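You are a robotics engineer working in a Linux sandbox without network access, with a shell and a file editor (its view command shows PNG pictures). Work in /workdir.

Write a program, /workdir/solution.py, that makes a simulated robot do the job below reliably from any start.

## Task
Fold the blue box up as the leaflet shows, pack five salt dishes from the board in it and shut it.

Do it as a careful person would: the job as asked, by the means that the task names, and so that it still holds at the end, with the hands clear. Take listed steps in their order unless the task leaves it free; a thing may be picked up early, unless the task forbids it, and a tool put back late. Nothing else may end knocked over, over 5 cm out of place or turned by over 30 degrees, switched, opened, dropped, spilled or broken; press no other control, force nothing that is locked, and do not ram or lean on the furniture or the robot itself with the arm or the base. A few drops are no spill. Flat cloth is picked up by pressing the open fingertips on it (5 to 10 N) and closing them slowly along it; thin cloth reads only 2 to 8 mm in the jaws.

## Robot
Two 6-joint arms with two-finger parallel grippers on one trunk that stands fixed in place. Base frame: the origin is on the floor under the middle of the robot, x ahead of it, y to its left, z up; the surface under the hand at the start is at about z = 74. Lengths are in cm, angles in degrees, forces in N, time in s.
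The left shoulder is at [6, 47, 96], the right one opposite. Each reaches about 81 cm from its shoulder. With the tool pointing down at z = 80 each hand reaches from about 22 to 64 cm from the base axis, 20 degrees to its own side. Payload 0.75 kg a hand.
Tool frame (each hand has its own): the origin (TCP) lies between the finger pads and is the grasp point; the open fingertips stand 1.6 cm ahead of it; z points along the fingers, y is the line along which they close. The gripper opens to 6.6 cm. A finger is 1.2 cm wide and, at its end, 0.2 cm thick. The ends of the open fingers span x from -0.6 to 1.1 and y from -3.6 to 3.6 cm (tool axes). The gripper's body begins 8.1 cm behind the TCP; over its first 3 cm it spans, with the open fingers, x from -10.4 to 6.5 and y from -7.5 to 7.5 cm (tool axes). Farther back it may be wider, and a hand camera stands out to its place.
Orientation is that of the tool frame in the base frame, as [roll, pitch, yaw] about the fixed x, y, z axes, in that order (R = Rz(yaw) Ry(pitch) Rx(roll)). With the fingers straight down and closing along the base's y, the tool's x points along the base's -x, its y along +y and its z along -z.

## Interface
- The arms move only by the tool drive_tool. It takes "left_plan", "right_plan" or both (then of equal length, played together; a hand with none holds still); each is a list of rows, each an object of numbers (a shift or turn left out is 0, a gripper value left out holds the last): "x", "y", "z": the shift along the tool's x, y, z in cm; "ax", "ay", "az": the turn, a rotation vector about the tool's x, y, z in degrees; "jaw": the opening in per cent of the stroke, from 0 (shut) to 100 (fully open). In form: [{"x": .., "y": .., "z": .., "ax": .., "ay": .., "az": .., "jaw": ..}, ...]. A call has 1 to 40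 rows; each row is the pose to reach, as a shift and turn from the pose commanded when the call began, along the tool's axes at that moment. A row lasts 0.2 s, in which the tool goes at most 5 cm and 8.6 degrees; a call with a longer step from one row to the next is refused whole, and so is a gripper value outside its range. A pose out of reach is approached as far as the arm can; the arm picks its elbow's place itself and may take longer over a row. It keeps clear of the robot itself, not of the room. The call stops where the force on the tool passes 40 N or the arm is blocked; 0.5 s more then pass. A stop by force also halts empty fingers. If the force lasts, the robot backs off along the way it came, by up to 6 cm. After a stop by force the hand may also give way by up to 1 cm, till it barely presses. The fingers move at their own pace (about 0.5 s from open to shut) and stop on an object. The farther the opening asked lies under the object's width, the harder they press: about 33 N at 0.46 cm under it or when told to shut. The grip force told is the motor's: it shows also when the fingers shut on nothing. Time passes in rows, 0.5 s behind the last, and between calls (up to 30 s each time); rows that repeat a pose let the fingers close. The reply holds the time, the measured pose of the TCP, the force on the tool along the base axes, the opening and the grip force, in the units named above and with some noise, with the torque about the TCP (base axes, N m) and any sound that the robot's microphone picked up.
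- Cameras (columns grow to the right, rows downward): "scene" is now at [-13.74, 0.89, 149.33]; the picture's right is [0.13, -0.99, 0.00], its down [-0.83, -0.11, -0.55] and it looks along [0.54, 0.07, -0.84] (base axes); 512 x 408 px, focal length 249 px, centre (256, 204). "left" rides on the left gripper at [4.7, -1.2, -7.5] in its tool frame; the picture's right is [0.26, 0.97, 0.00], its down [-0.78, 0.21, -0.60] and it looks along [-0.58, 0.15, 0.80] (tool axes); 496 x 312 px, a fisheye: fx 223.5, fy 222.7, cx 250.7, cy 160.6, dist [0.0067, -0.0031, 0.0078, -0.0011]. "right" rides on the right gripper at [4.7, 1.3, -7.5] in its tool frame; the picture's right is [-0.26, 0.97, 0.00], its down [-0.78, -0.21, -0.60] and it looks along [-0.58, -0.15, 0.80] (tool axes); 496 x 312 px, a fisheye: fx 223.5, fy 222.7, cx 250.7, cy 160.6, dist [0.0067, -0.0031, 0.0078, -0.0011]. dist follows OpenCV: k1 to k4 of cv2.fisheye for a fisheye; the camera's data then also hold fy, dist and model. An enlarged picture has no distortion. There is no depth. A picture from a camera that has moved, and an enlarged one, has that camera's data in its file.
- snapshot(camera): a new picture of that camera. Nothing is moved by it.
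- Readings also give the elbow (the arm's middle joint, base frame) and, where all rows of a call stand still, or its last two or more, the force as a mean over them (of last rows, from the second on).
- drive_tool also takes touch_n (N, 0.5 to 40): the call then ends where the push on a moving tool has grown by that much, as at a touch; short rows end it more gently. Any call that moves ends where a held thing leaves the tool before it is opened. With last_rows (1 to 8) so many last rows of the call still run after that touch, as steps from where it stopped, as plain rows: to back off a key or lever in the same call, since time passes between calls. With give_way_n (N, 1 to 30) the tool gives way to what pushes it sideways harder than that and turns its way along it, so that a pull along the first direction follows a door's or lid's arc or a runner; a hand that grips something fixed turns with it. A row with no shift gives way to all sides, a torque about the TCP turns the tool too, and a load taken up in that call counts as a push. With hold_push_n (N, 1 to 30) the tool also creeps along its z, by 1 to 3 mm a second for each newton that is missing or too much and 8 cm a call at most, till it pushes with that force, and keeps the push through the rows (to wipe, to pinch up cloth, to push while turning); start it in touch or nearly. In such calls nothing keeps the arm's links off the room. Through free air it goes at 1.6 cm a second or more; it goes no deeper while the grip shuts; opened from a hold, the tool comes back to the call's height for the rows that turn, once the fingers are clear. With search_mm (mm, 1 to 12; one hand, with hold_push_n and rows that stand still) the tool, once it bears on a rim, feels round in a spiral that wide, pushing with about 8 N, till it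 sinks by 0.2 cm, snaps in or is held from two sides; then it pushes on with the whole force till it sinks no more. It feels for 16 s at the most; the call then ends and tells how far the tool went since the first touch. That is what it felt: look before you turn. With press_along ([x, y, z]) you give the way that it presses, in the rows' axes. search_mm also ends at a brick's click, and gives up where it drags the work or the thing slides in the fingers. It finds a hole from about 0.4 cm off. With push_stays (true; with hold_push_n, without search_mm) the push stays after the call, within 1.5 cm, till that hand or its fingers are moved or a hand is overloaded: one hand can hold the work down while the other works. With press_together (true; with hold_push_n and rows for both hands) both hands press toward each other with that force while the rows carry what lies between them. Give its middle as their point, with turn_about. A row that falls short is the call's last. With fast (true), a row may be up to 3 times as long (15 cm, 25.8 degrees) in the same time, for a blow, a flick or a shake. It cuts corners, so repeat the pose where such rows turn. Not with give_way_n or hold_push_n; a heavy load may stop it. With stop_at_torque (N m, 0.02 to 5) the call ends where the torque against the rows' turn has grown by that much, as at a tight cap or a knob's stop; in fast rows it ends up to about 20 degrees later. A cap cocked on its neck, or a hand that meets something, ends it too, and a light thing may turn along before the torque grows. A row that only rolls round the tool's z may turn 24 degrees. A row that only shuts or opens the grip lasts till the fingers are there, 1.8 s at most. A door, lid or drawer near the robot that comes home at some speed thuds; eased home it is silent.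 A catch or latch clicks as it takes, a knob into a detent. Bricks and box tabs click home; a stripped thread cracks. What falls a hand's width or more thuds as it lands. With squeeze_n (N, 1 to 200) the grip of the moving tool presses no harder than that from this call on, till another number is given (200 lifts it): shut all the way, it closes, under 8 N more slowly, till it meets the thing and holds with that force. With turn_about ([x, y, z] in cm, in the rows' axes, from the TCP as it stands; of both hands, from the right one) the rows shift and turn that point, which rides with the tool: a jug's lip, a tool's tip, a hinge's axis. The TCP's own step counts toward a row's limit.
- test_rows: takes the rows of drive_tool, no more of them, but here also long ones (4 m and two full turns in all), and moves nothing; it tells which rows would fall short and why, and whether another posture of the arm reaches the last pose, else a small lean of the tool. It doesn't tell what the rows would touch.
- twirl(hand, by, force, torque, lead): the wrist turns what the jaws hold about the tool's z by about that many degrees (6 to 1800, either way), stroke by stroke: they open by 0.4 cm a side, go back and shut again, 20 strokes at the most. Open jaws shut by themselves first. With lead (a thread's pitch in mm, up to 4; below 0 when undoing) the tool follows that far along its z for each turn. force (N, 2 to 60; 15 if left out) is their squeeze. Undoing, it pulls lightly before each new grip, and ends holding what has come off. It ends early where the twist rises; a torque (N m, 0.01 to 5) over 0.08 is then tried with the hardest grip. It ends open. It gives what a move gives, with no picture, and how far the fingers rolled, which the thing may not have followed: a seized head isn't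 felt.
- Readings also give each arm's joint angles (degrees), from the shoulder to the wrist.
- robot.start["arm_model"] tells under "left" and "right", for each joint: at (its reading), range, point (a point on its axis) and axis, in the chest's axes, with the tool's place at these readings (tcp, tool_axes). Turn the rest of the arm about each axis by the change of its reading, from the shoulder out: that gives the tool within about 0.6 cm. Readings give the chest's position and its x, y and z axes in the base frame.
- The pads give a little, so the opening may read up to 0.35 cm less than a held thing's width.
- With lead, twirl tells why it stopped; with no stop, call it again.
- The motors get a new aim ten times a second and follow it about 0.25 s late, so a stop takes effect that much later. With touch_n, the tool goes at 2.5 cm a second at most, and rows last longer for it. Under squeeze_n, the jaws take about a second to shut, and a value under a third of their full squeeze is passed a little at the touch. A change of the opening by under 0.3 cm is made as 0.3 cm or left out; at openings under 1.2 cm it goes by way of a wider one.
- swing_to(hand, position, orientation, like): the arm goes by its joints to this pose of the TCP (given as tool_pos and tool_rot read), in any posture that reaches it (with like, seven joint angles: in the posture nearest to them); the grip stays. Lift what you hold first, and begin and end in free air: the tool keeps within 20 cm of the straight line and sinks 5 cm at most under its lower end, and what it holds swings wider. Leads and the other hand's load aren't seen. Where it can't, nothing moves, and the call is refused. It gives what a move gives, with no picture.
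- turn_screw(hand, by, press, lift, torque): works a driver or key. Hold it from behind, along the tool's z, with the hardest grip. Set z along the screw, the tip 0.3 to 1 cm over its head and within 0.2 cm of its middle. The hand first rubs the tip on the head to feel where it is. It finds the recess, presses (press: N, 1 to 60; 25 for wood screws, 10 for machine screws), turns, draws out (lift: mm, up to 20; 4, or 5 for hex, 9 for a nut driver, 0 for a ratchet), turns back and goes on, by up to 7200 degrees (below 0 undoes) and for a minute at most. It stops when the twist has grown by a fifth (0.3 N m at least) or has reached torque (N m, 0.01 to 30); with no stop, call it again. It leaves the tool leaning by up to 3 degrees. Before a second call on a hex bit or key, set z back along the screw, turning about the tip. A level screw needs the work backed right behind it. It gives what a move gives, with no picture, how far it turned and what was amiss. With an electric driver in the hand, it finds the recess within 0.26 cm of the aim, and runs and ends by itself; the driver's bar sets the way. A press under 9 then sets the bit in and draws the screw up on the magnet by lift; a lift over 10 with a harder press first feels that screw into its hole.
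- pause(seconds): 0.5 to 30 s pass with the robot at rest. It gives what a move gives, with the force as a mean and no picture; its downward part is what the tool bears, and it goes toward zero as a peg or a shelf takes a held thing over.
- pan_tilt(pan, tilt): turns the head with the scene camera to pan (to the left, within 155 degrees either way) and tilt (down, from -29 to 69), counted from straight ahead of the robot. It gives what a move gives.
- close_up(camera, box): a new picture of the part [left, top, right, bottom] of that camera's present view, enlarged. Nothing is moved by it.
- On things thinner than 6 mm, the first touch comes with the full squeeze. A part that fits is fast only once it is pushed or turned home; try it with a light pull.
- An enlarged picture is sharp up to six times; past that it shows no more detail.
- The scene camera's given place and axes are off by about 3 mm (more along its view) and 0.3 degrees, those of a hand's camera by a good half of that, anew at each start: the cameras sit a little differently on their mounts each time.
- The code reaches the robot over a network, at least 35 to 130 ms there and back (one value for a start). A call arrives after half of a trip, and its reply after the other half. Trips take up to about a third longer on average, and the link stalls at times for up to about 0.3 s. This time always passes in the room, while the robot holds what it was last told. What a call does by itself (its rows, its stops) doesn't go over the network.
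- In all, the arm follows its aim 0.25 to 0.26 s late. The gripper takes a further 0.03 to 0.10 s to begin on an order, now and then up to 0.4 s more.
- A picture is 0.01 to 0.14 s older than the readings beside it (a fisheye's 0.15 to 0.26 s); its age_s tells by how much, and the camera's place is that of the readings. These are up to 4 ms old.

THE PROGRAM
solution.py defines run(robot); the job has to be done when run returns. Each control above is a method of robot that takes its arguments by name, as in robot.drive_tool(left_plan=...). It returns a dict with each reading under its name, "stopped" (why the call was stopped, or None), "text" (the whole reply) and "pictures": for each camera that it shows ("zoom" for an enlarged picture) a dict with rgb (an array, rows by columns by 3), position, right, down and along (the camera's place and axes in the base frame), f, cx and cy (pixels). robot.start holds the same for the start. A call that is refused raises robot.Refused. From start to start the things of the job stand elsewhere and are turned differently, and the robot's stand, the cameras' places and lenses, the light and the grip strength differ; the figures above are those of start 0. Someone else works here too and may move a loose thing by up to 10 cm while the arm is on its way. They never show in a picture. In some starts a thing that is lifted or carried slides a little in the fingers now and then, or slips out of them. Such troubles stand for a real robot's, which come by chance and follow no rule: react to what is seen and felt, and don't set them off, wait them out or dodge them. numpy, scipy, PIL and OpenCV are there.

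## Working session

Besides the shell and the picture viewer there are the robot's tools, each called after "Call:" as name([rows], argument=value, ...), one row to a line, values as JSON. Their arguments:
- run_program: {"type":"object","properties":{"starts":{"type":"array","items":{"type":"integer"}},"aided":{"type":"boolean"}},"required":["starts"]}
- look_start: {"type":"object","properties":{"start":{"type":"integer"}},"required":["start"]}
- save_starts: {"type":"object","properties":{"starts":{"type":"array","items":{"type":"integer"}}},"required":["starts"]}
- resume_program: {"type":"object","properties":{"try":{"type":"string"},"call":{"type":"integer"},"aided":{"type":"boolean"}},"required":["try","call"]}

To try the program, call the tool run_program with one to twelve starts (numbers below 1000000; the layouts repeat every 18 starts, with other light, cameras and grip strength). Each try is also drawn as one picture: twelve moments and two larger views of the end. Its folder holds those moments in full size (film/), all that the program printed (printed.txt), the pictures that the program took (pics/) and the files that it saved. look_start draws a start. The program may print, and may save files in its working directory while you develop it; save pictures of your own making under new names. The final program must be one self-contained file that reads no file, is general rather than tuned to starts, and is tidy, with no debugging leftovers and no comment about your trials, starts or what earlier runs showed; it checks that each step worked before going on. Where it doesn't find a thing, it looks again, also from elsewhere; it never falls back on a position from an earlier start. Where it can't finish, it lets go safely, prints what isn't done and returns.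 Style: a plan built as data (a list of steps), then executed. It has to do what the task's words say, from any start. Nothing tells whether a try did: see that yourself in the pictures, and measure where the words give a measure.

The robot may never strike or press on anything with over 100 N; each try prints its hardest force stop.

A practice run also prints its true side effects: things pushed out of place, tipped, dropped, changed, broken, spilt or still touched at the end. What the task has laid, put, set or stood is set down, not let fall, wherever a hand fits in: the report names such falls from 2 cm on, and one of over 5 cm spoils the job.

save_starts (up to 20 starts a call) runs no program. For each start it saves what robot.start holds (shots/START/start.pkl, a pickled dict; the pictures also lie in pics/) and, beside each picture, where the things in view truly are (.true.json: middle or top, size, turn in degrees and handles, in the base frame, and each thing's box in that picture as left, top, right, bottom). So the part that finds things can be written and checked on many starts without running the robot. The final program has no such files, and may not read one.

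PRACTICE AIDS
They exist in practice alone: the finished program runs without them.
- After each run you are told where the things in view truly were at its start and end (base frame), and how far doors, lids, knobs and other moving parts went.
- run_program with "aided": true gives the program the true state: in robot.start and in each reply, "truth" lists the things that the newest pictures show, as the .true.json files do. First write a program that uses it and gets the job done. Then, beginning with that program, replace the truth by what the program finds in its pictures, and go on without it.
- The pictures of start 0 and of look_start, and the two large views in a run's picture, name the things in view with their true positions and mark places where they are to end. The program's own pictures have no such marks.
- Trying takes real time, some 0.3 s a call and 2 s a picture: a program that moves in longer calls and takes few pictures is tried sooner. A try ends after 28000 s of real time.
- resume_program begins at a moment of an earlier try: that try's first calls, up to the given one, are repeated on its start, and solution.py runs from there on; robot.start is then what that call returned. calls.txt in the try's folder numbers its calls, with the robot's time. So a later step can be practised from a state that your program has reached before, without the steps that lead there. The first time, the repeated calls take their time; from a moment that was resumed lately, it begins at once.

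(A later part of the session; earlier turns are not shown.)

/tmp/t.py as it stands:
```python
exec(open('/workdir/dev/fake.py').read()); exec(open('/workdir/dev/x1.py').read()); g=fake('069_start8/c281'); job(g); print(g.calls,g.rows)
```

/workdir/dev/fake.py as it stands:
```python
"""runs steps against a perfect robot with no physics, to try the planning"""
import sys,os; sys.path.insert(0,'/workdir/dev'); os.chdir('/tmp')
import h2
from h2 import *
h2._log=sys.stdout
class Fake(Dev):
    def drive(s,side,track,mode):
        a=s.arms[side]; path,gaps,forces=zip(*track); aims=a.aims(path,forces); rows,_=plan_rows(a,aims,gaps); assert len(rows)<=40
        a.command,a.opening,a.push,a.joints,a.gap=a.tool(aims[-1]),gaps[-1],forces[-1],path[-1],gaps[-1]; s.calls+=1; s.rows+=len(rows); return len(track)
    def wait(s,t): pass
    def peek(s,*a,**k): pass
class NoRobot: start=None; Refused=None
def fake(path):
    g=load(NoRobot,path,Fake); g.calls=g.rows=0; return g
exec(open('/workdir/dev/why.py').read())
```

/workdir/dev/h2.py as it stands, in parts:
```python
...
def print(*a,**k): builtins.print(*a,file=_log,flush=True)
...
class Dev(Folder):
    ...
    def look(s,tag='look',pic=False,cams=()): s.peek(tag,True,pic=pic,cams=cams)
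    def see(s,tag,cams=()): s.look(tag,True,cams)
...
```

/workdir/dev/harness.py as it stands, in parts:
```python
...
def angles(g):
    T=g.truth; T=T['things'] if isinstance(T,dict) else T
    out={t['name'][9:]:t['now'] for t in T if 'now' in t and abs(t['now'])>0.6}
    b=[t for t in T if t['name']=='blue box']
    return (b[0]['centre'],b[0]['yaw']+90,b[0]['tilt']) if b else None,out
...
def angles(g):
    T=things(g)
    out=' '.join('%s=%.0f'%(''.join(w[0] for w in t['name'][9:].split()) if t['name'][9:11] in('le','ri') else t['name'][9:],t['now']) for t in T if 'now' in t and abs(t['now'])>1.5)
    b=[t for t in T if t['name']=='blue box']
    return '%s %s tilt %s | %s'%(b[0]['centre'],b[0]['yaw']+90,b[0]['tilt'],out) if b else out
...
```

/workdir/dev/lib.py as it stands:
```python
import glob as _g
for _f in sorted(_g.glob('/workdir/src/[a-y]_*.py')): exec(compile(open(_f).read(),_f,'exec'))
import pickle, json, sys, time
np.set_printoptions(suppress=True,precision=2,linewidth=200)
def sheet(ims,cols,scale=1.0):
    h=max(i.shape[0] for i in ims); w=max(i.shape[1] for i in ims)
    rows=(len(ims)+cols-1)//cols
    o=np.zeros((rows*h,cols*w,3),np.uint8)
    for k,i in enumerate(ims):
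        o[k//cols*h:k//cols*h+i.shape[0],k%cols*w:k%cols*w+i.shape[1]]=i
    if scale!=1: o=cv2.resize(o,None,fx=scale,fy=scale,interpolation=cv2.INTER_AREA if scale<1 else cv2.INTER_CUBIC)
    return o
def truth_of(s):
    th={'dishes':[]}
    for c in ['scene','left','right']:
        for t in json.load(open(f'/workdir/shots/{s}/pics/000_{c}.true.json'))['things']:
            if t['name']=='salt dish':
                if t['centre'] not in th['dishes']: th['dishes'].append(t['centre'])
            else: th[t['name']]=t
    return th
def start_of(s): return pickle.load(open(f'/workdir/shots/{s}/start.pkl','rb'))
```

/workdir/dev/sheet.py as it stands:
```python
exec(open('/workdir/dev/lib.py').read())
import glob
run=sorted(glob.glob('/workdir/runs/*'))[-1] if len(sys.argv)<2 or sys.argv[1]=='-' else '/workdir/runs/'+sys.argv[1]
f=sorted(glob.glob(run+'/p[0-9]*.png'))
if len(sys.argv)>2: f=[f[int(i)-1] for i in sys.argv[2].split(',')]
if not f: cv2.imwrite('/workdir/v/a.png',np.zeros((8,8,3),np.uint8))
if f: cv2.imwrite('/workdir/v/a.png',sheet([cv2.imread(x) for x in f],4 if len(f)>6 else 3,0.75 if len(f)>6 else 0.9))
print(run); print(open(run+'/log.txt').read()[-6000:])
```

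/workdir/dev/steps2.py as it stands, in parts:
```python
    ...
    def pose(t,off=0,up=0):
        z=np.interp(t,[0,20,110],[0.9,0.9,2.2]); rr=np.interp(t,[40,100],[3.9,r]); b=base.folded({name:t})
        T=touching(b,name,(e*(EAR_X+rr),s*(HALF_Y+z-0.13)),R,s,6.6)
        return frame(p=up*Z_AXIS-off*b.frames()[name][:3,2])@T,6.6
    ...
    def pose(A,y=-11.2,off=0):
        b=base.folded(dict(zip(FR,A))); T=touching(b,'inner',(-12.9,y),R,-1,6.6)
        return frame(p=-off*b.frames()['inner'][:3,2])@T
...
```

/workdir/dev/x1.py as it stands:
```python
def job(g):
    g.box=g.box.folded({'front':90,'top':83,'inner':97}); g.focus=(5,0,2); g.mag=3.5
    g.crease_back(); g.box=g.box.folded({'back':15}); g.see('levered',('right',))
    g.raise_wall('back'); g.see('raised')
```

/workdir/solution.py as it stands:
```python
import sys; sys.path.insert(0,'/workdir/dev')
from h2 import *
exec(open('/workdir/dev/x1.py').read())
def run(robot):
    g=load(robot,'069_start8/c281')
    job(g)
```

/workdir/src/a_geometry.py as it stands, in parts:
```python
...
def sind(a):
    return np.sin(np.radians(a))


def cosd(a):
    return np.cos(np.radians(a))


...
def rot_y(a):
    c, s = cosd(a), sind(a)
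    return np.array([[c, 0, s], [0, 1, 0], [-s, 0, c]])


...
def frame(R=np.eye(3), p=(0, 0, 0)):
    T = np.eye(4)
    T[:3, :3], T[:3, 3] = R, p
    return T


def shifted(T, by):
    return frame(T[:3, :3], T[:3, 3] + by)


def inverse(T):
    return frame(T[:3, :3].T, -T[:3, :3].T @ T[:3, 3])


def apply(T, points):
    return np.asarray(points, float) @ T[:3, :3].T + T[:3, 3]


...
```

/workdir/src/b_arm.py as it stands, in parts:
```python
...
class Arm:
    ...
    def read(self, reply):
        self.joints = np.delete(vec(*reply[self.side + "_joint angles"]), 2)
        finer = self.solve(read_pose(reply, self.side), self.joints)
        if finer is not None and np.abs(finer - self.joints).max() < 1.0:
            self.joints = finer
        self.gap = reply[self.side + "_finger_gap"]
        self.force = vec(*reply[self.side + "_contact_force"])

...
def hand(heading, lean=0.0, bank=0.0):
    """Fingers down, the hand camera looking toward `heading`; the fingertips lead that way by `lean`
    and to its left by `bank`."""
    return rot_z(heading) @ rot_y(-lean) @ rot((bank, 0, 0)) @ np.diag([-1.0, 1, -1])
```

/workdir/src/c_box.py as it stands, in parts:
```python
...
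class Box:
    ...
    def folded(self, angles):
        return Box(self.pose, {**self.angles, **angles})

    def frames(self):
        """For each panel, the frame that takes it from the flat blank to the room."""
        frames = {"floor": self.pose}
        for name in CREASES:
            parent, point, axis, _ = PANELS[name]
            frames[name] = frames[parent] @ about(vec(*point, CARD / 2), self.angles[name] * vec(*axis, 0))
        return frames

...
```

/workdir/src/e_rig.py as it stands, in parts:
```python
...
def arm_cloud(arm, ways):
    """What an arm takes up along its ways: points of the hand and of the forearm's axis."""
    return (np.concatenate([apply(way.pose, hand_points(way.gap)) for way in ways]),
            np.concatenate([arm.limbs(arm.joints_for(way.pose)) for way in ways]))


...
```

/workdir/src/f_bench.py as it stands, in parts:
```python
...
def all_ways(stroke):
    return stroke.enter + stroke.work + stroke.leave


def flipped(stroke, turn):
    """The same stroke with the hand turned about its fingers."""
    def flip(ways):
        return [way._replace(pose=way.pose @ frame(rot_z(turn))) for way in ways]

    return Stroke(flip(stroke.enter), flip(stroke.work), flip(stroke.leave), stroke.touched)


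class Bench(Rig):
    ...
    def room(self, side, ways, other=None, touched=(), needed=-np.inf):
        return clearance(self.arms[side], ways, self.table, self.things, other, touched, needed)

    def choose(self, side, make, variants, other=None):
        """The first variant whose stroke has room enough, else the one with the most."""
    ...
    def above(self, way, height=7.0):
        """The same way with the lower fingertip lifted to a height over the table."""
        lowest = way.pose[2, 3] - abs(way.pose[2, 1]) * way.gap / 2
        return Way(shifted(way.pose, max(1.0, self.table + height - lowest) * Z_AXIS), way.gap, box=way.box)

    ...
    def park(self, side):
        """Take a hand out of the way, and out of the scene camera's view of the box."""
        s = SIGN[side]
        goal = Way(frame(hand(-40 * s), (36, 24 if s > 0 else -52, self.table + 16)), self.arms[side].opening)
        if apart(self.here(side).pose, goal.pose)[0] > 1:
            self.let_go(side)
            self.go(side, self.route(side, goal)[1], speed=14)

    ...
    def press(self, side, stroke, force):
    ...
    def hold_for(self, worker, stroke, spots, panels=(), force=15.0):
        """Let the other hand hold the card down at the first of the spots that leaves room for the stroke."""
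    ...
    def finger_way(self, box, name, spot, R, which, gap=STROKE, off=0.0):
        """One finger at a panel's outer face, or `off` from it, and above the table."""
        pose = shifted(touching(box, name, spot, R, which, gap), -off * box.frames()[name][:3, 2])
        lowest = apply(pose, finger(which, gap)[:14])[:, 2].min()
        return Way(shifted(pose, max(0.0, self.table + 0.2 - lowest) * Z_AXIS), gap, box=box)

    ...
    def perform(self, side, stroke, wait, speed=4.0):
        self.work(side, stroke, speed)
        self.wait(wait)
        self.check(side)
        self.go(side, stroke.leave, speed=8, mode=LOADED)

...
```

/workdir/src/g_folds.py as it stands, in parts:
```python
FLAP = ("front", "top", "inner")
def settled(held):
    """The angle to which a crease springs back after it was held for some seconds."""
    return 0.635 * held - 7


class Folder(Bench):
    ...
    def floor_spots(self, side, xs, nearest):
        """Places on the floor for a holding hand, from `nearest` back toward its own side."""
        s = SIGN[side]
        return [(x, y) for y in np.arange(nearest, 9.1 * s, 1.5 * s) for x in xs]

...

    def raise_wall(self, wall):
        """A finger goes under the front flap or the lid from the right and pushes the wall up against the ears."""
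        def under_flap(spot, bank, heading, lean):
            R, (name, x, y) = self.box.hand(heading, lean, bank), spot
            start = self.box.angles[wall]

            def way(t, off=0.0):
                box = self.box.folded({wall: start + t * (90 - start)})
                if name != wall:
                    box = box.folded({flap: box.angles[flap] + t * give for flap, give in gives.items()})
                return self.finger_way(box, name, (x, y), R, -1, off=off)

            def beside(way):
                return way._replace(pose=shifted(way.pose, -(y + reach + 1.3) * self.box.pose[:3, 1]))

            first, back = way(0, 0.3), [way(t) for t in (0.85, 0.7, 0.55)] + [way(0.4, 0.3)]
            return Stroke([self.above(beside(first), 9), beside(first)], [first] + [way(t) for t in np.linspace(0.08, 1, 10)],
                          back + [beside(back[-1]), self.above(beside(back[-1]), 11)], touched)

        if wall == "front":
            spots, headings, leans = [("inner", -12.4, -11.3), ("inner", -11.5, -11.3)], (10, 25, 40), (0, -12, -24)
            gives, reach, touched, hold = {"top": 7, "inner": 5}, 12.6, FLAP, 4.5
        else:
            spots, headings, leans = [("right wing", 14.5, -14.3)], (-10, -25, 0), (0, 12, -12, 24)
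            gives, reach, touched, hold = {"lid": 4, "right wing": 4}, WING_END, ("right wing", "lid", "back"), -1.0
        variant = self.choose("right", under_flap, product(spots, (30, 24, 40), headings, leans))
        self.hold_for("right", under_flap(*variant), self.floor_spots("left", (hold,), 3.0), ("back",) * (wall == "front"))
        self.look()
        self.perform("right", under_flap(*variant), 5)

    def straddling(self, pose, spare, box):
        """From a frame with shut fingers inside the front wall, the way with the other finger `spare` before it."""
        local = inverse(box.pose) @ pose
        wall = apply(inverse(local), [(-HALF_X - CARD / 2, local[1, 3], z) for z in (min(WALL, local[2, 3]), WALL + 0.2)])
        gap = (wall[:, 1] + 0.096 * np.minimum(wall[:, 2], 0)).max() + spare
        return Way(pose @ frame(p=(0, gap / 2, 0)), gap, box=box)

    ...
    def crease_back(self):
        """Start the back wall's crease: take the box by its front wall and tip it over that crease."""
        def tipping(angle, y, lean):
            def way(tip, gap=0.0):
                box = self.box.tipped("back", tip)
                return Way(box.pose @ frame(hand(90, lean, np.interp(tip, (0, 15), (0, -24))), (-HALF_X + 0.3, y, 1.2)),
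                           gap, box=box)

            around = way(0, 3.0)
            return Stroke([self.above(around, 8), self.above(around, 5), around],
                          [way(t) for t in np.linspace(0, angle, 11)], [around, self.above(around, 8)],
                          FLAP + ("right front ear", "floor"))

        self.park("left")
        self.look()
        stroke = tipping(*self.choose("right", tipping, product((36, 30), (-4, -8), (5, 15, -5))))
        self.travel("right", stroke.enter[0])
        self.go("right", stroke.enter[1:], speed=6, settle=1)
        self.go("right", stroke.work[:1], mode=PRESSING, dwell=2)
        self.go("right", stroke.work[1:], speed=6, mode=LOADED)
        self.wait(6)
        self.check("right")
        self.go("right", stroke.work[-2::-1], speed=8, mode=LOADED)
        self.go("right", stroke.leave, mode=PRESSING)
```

Call:
resume_program(try="069_start8", call=281, aided=true)

```text
start 8: the program ran to its end; ended at 620 s after 28 calls; force stops 0; side effects: gift box is still touched; gift box roll is still touched; gift box inner is still touched; picture: runs/070_start8/film.png
truly, at the start (base frame, cm): blue box middle [35.4, -13.8, 74.1], turned -86.0 degrees; salt dish middle [46.4, 22.6, 76.4], turned -100.0 degrees; blue box inside top [35.6, -13.8, 74.3], turned -86.0 degrees; salt dish middle [33.2, 17.3, 76.4], turned -100.0 degrees; salt dish middle [38.5, 24.0, 76.4], turned -100.0 degrees; salt dish middle [41.1, 15.8, 76.4], turned -100.0 degrees; salt dish middle [30.6, 25.5, 76.4], turned -100.0 degrees; board middle [37.8, 20.3, 74.6], turned -100.0 degrees; blue box left side middle [34.2, 1.3, 74.1], turned to 0.0 degrees (shut 90.0, open 0.0); blue box left back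 ear middle [42.3, 1.9, 74.1], turned to 0.0 degrees (shut 90.0, open 0.0); blue box left front ear middle [26.0, 0.6, 74.1], turned to 0.0 degrees (shut 90.0, open 0.0); blue box back wall middle [43.5, -13.1, 74.1], turned to -0.0 degrees (shut 90.0, open 0.0); blue box front wall middle [27.3, -14.4, 74.1], turned to -0.0 degrees (shut 90.0, open 0.0); blue box wall top middle [25.0, -14.6, 74.1], turned to -0.0 degrees (shut 90.0, open 0.0); blue box inner wall middle [22.8, -14.8, 74.1], turned to 0.0 degrees (shut 90.0, open 0.0); blue box left lid wing middle [50.3, 1.6, 74.1], turned to 0.0 degrees (shut 90.0, open 0.0)
truly, at the end (base frame, cm): blue box middle [35.7, -16.0, 74.1], turned -86.0 degrees; salt dish middle [46.4, 22.6, 76.4], turned -100.0 degrees; blue box inside top [35.9, -16.0, 74.3], turned -86.0 degrees; salt dish middle [33.2, 17.3, 76.4], turned -100.0 degrees; salt dish middle [38.5, 24.0, 76.4], turned -100.0 degrees; salt dish middle [41.1, 15.8, 76.4], turned -100.0 degrees; salt dish middle [30.6, 25.5, 76.4], turned -100.0 degrees; blue box left side middle [34.7, -2.9, 76.1], turned to 90.5 degrees (shut 90.0, open 0.0); blue box left front ear middle [29.1, -5.8, 76.1], turned to 89.5 degrees (shut 90.0, open 0.0); blue box left back ear middle [40.9, -4.7, 76.1], turned to 84.3 degrees (shut 90.0, open 0.0); blue box inner wall middle [30.2, -16.4, 76.3], turned to 98.1 degrees (shut 90.0, open 0.0); blue box front wall middle [29.5, -16.5, 76.1], turned to 89.3 degrees (shut 90.0, open 0.0); blue box wall top middle [29.9, -16.4, 78.1], turned to 80.7 degrees (shut 90.0, open 0.0); blue box back wall middle [43.8, -15.4, 74.1], turned to 0.0 degrees (shut 90.0, open 0.0); blue box right lid wing middle [52.7, -28.9, 74.2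], turned to -0.1 degrees (shut 90.0, open 0.0); blue box right back ear middle [42.3, -26.5, 76.1], turned to 90.0 degrees (shut 90.0, open 0.0)
truly, parts that move: blue box left side turns from 90 (shut) to 0 (open) degrees: 0 at the start, 0 to 90.5 on the way, 90.5 at the end; blue box left back ear turns from 90 (shut) to 0 (open) degrees: 0 at the start, 0 to 84.3 on the way, 84.3 at the end; blue box left front ear turns from 90 (shut) to 0 (open) degrees: 0 at the start, 0 to 91.6 on the way, 89.5 at the end; blue box back wall turns from 90 (shut) to 0 (open) degrees: -0 at the start, -0.2 to 4.3 on the way, 0 at the end; blue box front wall turns from 90 (shut) to 0 (open) degrees: -0 at the start, -0 to 90.7 on the way, 89.3 at the end; blue box wall top turns from 90 (shut) to 0 (open) degrees: -0 at the start, -0 to 98.4 on the way, 80.7 at the end; blue box inner wall turns from 90 (shut) to 0 (open) degrees: 0 at the start, 0 to 109.4 on the way, 98.1 at the end; blue box left lid wing turns from 90 (shut) to 0 (open) degrees: 0 at the start, 0 to 1.2 on the way, 1.1 at the end
```

```bash
cd /workdir; python3 dev/sheet.py
```

```text
/workdir/runs/070_start8
[284] look [35.6, -16.5] 3 tilt 0 | front=89 top=80 inner=98 ls=90 lfe=90 rs=90 rfe=90 rbe=90
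   right tipping 1.5 [36, -4, 5]
[291] held [38.3, -16.5] 1 tilt 12 | back=4 tip [-2.95 -4.03  7.96] F [-9. -5.  3.] gap 0.84
[295] levered [35.6, -16.3] 3 tilt 0 | 
   right under_flap 0.6 [('right wing', 14.5, -14.3), 40, 0, 24]
   left holder 0.1 [3.5, [-1.0, 7.5], 25, 24]
[301] look [35.6, -16.3] 3 tilt 0 | lbe=84
[307] held [35.7, -16.0] 4 tilt 0 |  tip [  6.02 -11.93  10.33] F [11.  1. -6.] gap 6.55
[309] raised [35.7, -16.0] 4 tilt 0 | 
```

View /workdir/v/a.png

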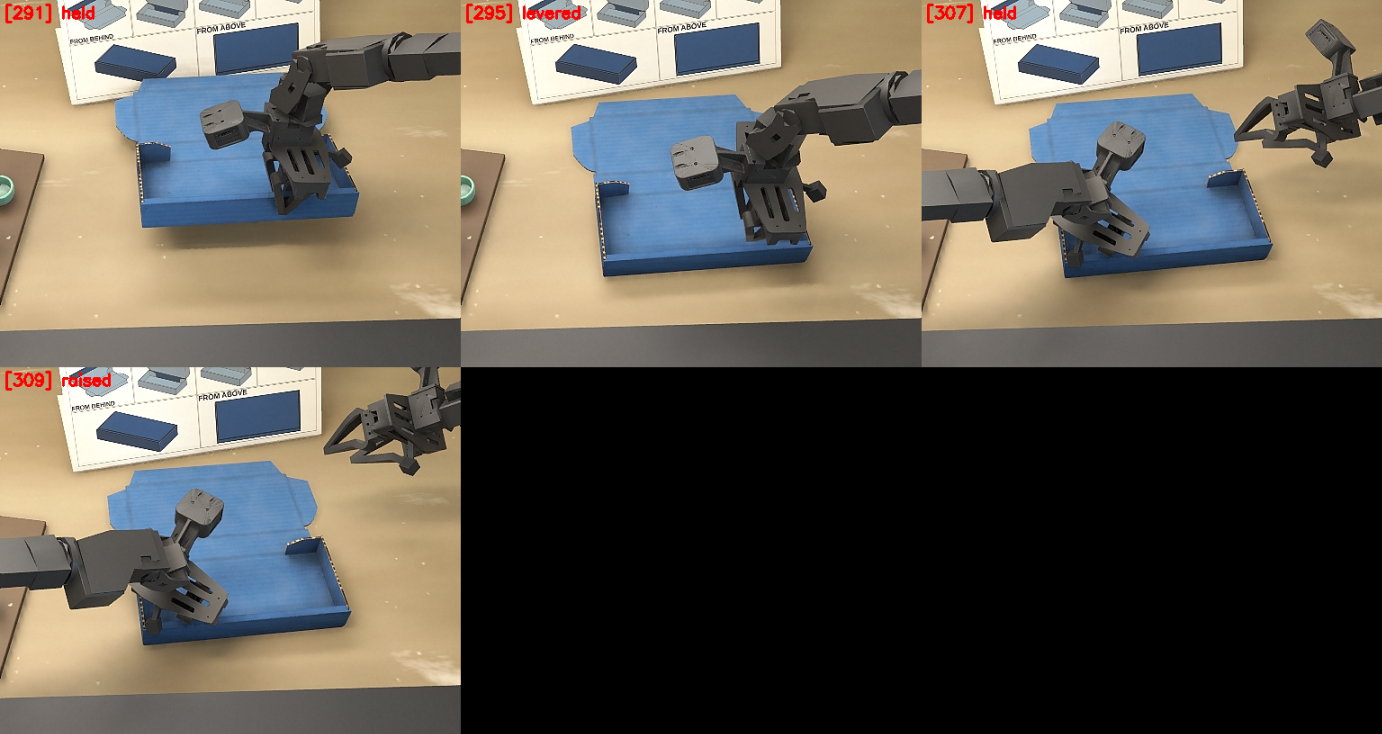

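```bash
cd /workdir; python3 - <<'E'
p='src/g_folds.py'; s=open(p).read()
s=s.replace("np.interp(tip, (0, 15), (0, -24))","np.interp(tip, (0, 12), (0, 6))").replace("product((36, 30), (-4, -8), (5, 15, -5))","product((48, 42, 36), (-4, -8), (5, 15, -5))")
open(p,'w').write(s)
E
python3 /tmp/t.py
```

```text
   right tipping 1.5 [48, -4, 5]
   right under_flap 0.6 [('right wing', 14.5, -14.3), 40, 0, 24]
   left holder 0.1 [3.5, [-1.0, 7.5], 50, 30]
16 171
```

Call:
resume_program(try="069_start8", call=281, aided=true)

```text
start 8: the program ran to its end; ended at 621 s after 28 calls; force stops 0; side effects: gift box is still touched; picture: runs/071_start8/film.png
truly, at the start (base frame, cm): blue box middle [35.4, -13.8, 74.1], turned -86.0 degrees; salt dish middle [46.4, 22.6, 76.4], turned -100.0 degrees; blue box inside top [35.6, -13.8, 74.3], turned -86.0 degrees; salt dish middle [33.2, 17.3, 76.4], turned -100.0 degrees; salt dish middle [38.5, 24.0, 76.4], turned -100.0 degrees; salt dish middle [41.1, 15.8, 76.4], turned -100.0 degrees; salt dish middle [30.6, 25.5, 76.4], turned -100.0 degrees; board middle [37.8, 20.3, 74.6], turned -100.0 degrees; blue box left side middle [34.2, 1.3, 74.1], turned to 0.0 degrees (shut 90.0, open 0.0); blue box left back ear middle [42.3, 1.9, 74.1], turned to 0.0 degrees (shut 90.0, open 0.0); blue box left front ear middle [26.0, 0.6, 74.1], turned to 0.0 degrees (shut 90.0, open 0.0); blue box back wall middle [43.5, -13.1, 74.1], turned to -0.0 degrees (shut 90.0, open 0.0); blue box front wall middle [27.3, -14.4, 74.1], turned to -0.0 degrees (shut 90.0, open 0.0); blue box wall top middle [25.0, -14.6, 74.1], turned to -0.0 degrees (shut 90.0, open 0.0); blue box inner wall middle [22.8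, -14.8, 74.1], turned to 0.0 degrees (shut 90.0, open 0.0); blue box left lid wing middle [50.3, 1.6, 74.1], turned to 0.0 degrees (shut 90.0, open 0.0)
truly, at the end (base frame, cm): blue box middle [34.9, -16.3, 74.1], turned -90.0 degrees; salt dish middle [46.4, 22.6, 76.4], turned -100.0 degrees; blue box inside top [35.0, -16.3, 74.3], turned -90.0 degrees; salt dish middle [33.2, 17.3, 76.4], turned -100.0 degrees; salt dish middle [38.5, 24.0, 76.4], turned -100.0 degrees; salt dish middle [41.1, 15.8, 76.4], turned -100.0 degrees; salt dish middle [30.6, 25.5, 76.4], turned -100.0 degrees; blue box left side middle [34.8, -3.2, 76.1], turned to 90.5 degrees (shut 90.0, open 0.0); blue box left back ear middle [40.8, -5.4, 76.1], turned to 85.8 degrees (shut 90.0, open 0.0); blue box right lid wing middle [48.6, -30.4, 80.4], turned to 1.4 degrees (shut 90.0, open 0.0); blue box inner wall middle [29.4, -16.3, 76.3], turned to 98.1 degrees (shut 90.0, open 0.0); blue box front wall middle [28.7, -16.3, 76.1], turned to 89.3 degrees (shut 90.0, open 0.0); blue box wall top middle [29.0, -16.3, 78.1], turned to 80.7 degrees (shut 90.0, open 0.0); blue box back wall middle [42.5, -16.3, 75.4], turned to 38.9 degrees (shut 90.0, open 0.0); blue box right back ear middle [40.7, -27.2, 76.1], turned to 90.0 degrees (shut 90.0, open 0.0); blue box left lid wing middle [48.6, -2.2, 80.4], turned to 1.1 degrees (shut 90.0, open 0.0)
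truly, parts that move: blue box left side turns from 90 (shut) to 0 (open) degrees: 0 at the start, 0 to 90.5 on the way, 90.5 at the end; blue box left back ear turns from 90 (shut) to 0 (open) degrees: 0 at the start, 0 to 88.7 on the way, 85.8 at the end; blue box left front ear turns from 90 (shut) to 0 (open) degrees: 0 at the start, 0 to 0 on the way, 0 at the end; blue box back wall turns from 90 (shut) to 0 (open) degrees: -0 at the start, -0 to 77.9 on the way, 38.9 at the end; blue box front wall turns from 90 (shut) to 0 (open) degrees: -0 at the start, -0 to 90.6 on the way, 89.3 at the end; blue box wall top turns from 90 (shut) to 0 (open) degrees: -0 at the start, -0 to 81.3 on the way, 80.7 at the end; blue box inner wall turns from 90 (shut) to 0 (open) degrees: 0 at the start, 0 to 99.4 on the way, 98.1 at the end; blue box left lid wing turns from 90 (shut) to 0 (open) degrees: 0 at the start, 0 to 1.1 on the way, 1.1 at the end
```

```bash
cd /workdir; python3 dev/sheet.py
```

```text
/workdir/runs/071_start8
[284] look [35.6, -16.5] 3 tilt 0 | front=89 top=80 inner=98 ls=90 lbe=84 rs=90 rbe=90
   right tipping 1.5 [48, -4, 5]
[291] held [37.8, -16.2] 3 tilt 46 | back=39 tip [-1.09 -3.84  9.97] F [-12.  -4.   6.] gap 0.94
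[295] levered [35.6, -16.3] 3 tilt 0 | back=17
   right under_flap 0.6 [('right wing', 14.5, -14.3), 40, 0, 24]
   left holder 0.1 [3.5, [-1.0, 7.5], 25, 24]
[301] look [35.5, -16.2] 3 tilt 0 | 
[307] held [34.8, -16.3] 0 tilt 0 | back=78 lbe=89 rw=8 tip [  6.2  -12.37  10.2 ] F [ 12.  -2. -11.] gap 6.59
[309] raised [34.9, -16.3] 0 tilt 0 | back=39 lbe=86
```

View /workdir/v/a.png

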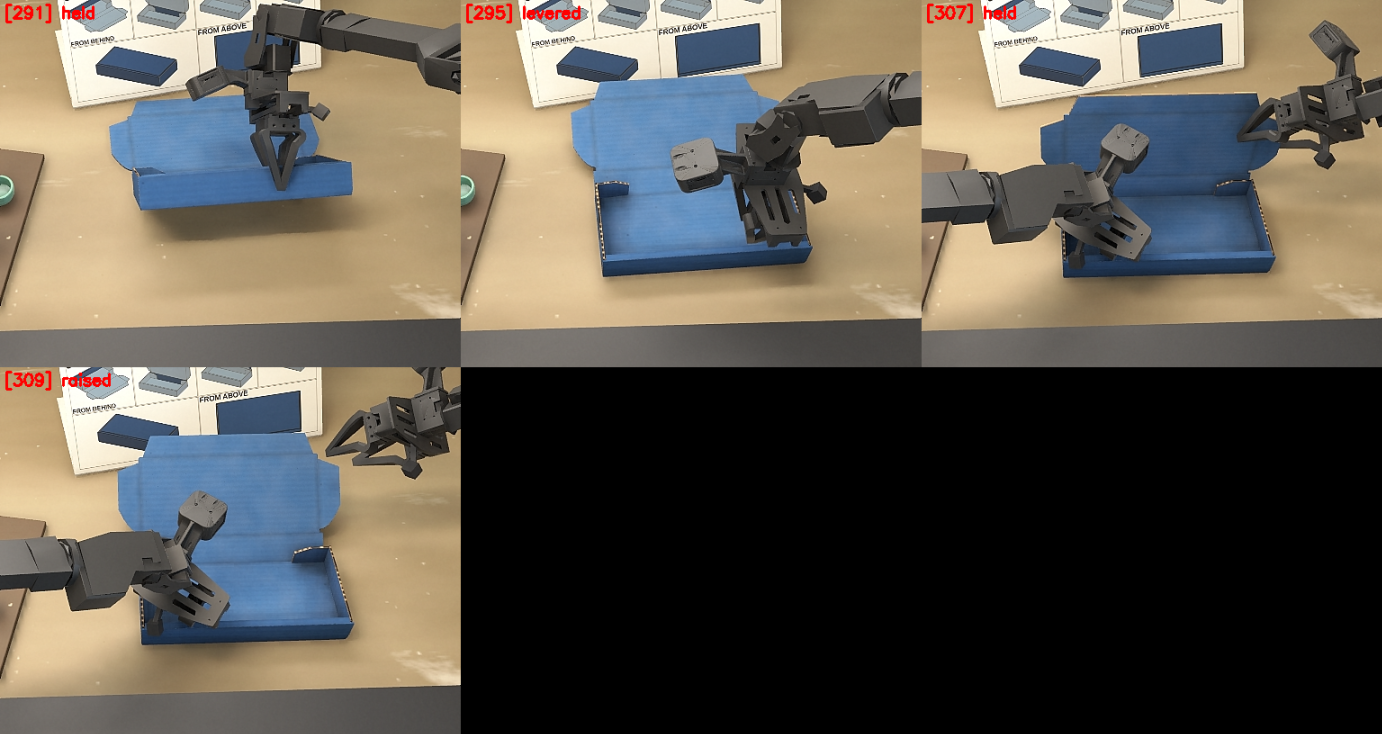

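```bash
cd /workdir; python3 - <<'E'
p='src/g_folds.py'; s=open(p).read()
a=s.index("    def raise_wall(self, wall):"); b=s.index("    def straddling(self")
s=s[:a]+'''    def lifting(self, wall, name, spot, reach, gives, R, touched):
        """A finger goes under a flap from the right and pushes a wall up against the ears."""
        start = self.box.angles[wall]

        def way(t, off=0.0):
            box = self.box.folded({wall: start + t * (90 - start)})
            box = box.folded({flap: box.angles[flap] + t * give for flap, give in gives.items()})
            return self.finger_way(box, name, spot, R, -1, off=off)

        def beside(way):
            return way._replace(pose=shifted(way.pose, -(spot[1] + reach + 1.3) * self.box.pose[:3, 1]))

        first, back = way(0, 0.3), [way(t) for t in (0.85, 0.7, 0.55)] + [way(0.4, 0.3)]
        return Stroke([self.above(beside(first), 9), beside(first)], [first] + [way(t) for t in np.linspace(0.08, 1, 10)],
                      back + [beside(back[-1]), self.above(beside(back[-1]), 11)], touched)

    def raise_front(self):
        def under_flap(x, bank, heading, lean):
            return self.lifting("front", "inner", (x, -11.3), 12.6, {"top": 7, "inner": 5},
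                                self.box.hand(heading, lean, bank), FLAP)

        variant = self.choose("right", under_flap, product((-12.4, -11.5), (30, 24, 40), (10, 25, 40), (0, -12, -24)))
        self.hold_for("right", under_flap(*variant), self.floor_spots("left", (4.5,), 3.0), ("back",))
        self.look()
        self.perform("right", under_flap(*variant), 5)

'''+s[b:]
s+='''
    def clamp_for(self, stroke):
        """The left hand takes the front wall and presses the box on the table."""
        other = arm_cloud(self.arms["right"], all_ways(stroke)[::2] + stroke.work[-1:])
        boxes = [way.box for way in stroke.work[::-4]]

        def clamp(y, lean, turn):
            around = Way(frame(self.box.hand(-90, lean), self.box.at(-HALF_X + 0.3, y, 1.4)), 3.0, box=self.box)
            work = [Way(around.pose, 0.0, box=box) for box in boxes]
            return flipped(Stroke([self.above(around, 8), self.above(around, 5), around], work, [],
                                  FLAP + ("left front ear",)), turn)

        now = self.holding["left"]
        if now and now.touched[0] == "front" and self.room(
                "left", [now.work[0]._replace(box=box) for box in boxes], other, now.touched) >= 0.7 * ROOMY:
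            return
        self.press("left", clamp(*self.choose("left", clamp, product((3, 5, 7), (15, 25, 35, 45), (0, 180)), other)), 12.0)

    def raise_back(self):
        def under_wing(x, bank, heading, lean):
            return self.lifting("back", "right wing", (x, -14.2), WING_END, {"lid": 8, "right wing": 6},
                                self.box.hand(heading, lean, bank), ("right wing", "lid", "back"))

        variant = self.choose("right", under_wing, product((17.5, 15), (40, 50, 30), (-10, 0, -25), (12, 24, 0)))
        self.clamp_for(under_wing(*variant))
        self.look()
        self.perform("right", under_wing(*variant), 6)

    def gripping(self, box, name, spot, slant=0.0, gap=0.0, down=0.0):
        """The fingers on both faces of a panel of the lid, pointing toward the back wall."""
        panel = box.frames()[name]
        return Way(frame(panel[:3, :3] @ rot_y(90) @ hand(90, 0, slant), apply(panel, (*spot, CARD / 2))),
                   gap, -down * Z_AXIS, box)

    def crease_lid(self):
        """Take the lid from above and bend it forward, so that afterwards it stands upright by itself."""
        def bend(peak, y, tilt, turn):
            back, lid, depth = self.box.angles["back"], self.box.angles["lid"], 5.3

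            def way(back, lid, slant=0.0, spare=0.0):
                gap = max(0.0, depth * (sind(-slant) - 0.096 * cosd(slant)) + CARD) * (slant < 0) + 2 * spare
                way = self.gripping(self.box.folded({"back": back, "lid": lid}), "lid", (TUCK_END - depth, y), slant, gap)
                return way._replace(pose=way.pose @ frame(p=(0, (spare - gap / 2 + CARD / 2) * (gap > 0), 0)))

            slant = min(-1.0, back + lid + tilt - 90)
            around, upright = way(back, lid, slant, 0.8), max(0.0, lid - tilt)
            rising = [way(back + t * (90 - back), lid, (1 - t) * slant) for t in np.linspace(0, 1, 8)]
            done = way(50, settled(peak), 0, 1.3)
            return flipped(Stroke([self.above(around, 17), around], rising + [way(90, t, -5) ._replace(gap=0.0) for t in np.linspace(lid + 6, peak, 9)],
                                  [way(90 - 40 * t, peak + t * (settled(peak) - peak)) for t in np.linspace(0.15, 1, 7)]
                                  + [done, self.above(done, 20)], ("lid", "tuck")), turn)

        self.park("left")
        self.look()
        self.perform("right", bend(*self.choose("right", bend, product((66, 58, 50), (-2, -6), (10, 0), (0, 180)))), 7, speed=6)
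'''
open(p,'w').write(s)
E
cat > dev/x1.py <<'E'
def job(g):
    g.focus=(5,0,6); g.mag=3; g.watch=('back','lid')
    g.raise_back(); g.box=g.box.folded({'back':50}); g.see('raised',('right',)); g.every=4
    g.crease_lid(); g.see('creased',('right',))
E
sed -i 's#069_start8/c281#071_start8/c295#' solution.py /tmp/t.py; python3 /tmp/t.py; cat > /tmp/t2.py <<'E'
exec(open('/workdir/dev/fake.py').read()); g=fake('071_start8/c295'); g.box=g.box.folded({'back':50})
o=g.go
def go(side,ways,**k):
    if side=='right' and len(ways)<20:
        for w in ways: L=inverse(g.box.pose)@w.pose; print(apply(L,(0,-w.gap/2,0)),apply(L,(0,w.gap/2,0)),L[:3,2],round(w.gap,2), w.box and apply(inverse(g.box.pose)@w.box.frames()['tuck'],(TUCK_END,0,0)))
    return o(side,ways,**k)
g.go=go; g.travel=lambda *a:None
g.crease_lid()
E
python3 /tmp/t2.py
```

```text
   right under_wing 0.8 [17.5, 50, 0, 24]
   left clamp 1.5 [3, 25, 0]
   right bend 1.5 [58, -2, 0, 0]
18 219
   right bend 1.5 [58, -2, 0, 0]
[18.39 -2.   10.02] [13.5  -2.   10.02] [-0. -0. -1.] 4.89 [17.95 -0.   14.  ]
[17.59 -2.   10.02] [14.3  -2.   10.02] [-0. -0. -1.] 3.29 [17.95 -0.   14.  ]
[16.11 -2.   10.8 ] [13.28 -2.   10.8 ] [ 0. -0. -1.] 2.84 [16.51 -0.   15.1 ]
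[14.54 -2.   11.47] [12.18 -2.   11.47] [-0. -0. -1.] 2.36 [14.97 -0.   16.06]
[12.88 -2.   12.03] [11.02 -2.   12.03] [-0. -0. -1.] 1.86 [13.34  0.   16.86]
[11.16 -2.   12.47] [ 9.81 -2.   12.47] [ 0. -0. -1.] 1.35 [11.64 -0.   17.5 ]
[ 9.38 -2.   12.79] [ 8.56 -2.   12.79] [ 0. -0. -1.] 0.82 [ 9.88 -0.   17.96]
[ 7.58 -2.   12.98] [ 7.29 -2.   12.98] [-0. -0. -1.] 0.29 [ 8.09  0.   18.24]
[ 6.14 -2.   13.05] [ 6.14 -2.   13.05] [-0.  0. -1.] 0.0 [ 6.28 -0.   18.35]
[ 5.18 -2.   12.99] [ 5.18 -2.   12.99] [ 0.19 -0.   -0.98] 0.0 [ 4.78 -0.   18.28]
[ 4.18 -2.   12.83] [ 4.18 -2.   12.83] [ 0.3  -0.   -0.95] 0.0 [ 3.19  0.   18.04]
[ 3.2  -2.   12.55] [ 3.2  -2.   12.55] [ 0.41 -0.   -0.91] 0.0 [ 1.63 -0.   17.61]
[ 2.26 -2.   12.16] [ 2.26 -2.   12.16] [ 0.51 -0.   -0.86] 0.0 [ 0.12 -0.   17.01]
[ 1.37 -2.   11.67] [ 1.37 -2.   11.67] [ 0.6  0.  -0.8] 0.0 [-1.3  -0.   16.25]
[ 0.55 -2.   11.08] [ 0.55 -2.   11.08] [ 0.69  0.   -0.73] 0.0 [-2.63 -0.   15.33]
[-0.21 -2.   10.4 ] [-0.21 -2.   10.4 ] [ 0.77 -0.   -0.64] 0.0 [-3.85  0.   14.26]
[-0.88 -2.    9.64] [-0.88 -2.    9.64] [ 0.83 -0.   -0.55] 0.0 [-4.94 -0.   13.07]
[-1.47 -2.    8.81] [-1.47 -2.    8.81] [ 0.89 -0.   -0.45] 0.0 [-5.88 -0.   11.76]
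[-0.08 -2.   10.08] [-0.08 -2.   10.08] [ 0.74 -0.   -0.67] 0.0 [-3.92 -0.   13.75]
[ 1.41 -2.   11.05] [ 1.41 -2.   11.05] [ 0.62  0.   -0.79] 0.0 [-1.76 -0.   15.31]
[ 3.05 -2.   11.78] [ 3.05 -2.   11.78] [ 0.48  0.   -0.88] 0.0 [ 0.64  0.   16.51]
[ 4.8  -2.   12.25] [ 4.8  -2.   12.25] [ 0.32  0.   -0.95] 0.0 [ 3.22 -0.   17.31]
[ 6.61 -2.   12.45] [ 6.61 -2.   12.45] [ 0.16  0.   -0.99] 0.0 [ 5.9 -0.  17.7]
[ 8.45 -2.   12.36] [ 8.45 -2.   12.36] [-0.01  0.   -1.  ] 0.0 [ 8.63 -0.   17.66]
[10.26 -2.   11.98] [10.26 -2.   11.98] [-0.18 -0.   -0.98] 0.0 [11.33 -0.   17.17]
[11.41 -2.   11.77] [ 8.85 -2.   12.23] [-0.18 -0.   -0.98] 2.6 [11.33 -0.   17.17]
[11.41 -2.   20.  ] [ 8.85 -2.   20.46] [-0.18 -0.   -0.98] 2.6 [11.33 -0.   17.17]
```

```bash
cd /workdir; ls; wc -l src/*.py dev/*.py; cat solution.py; cat dev/x1.py
```

```text
dev
pics
runs
shots
solution.py
src
start0
v
   100 src/a_geometry.py
   144 src/b_arm.py
   114 src/c_box.py
    62 src/c_hand.py
   205 src/d_vision.py
   156 src/e_rig.py
   167 src/f_bench.py
   332 src/g_folds.py
    36 dev/base0.py
    69 dev/cal1.py
    18 dev/cal2.py
    17 dev/conv.py
    15 dev/fake.py
    12 dev/fr.py
    19 dev/fr2.py
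    12 dev/fr3.py
    79 dev/h2.py
   102 dev/harness.py
    32 dev/kin.py
    17 dev/kp.py
    21 dev/lib.py
    21 dev/old_kink.py
     8 dev/sheet.py
    40 dev/steps1.py
   160 dev/steps2.py
    18 dev/t1.py
    17 dev/t2.py
     2 dev/t3.py
    24 dev/tools.py
    29 dev/why.py
     4 dev/x1.py
    80 dev/x_rig.py
  2132 total
import sys; sys.path.insert(0,'/workdir/dev')
from h2 import *
exec(open('/workdir/dev/x1.py').read())
def run(robot):
    g=load(robot,'071_start8/c295')
    job(g)
def job(g):
    g.focus=(5,0,6); g.mag=3; g.watch=('back','lid')
    g.raise_back(); g.box=g.box.folded({'back':50}); g.see('raised',('right',)); g.every=4
    g.crease_lid(); g.see('creased',('right',))
```

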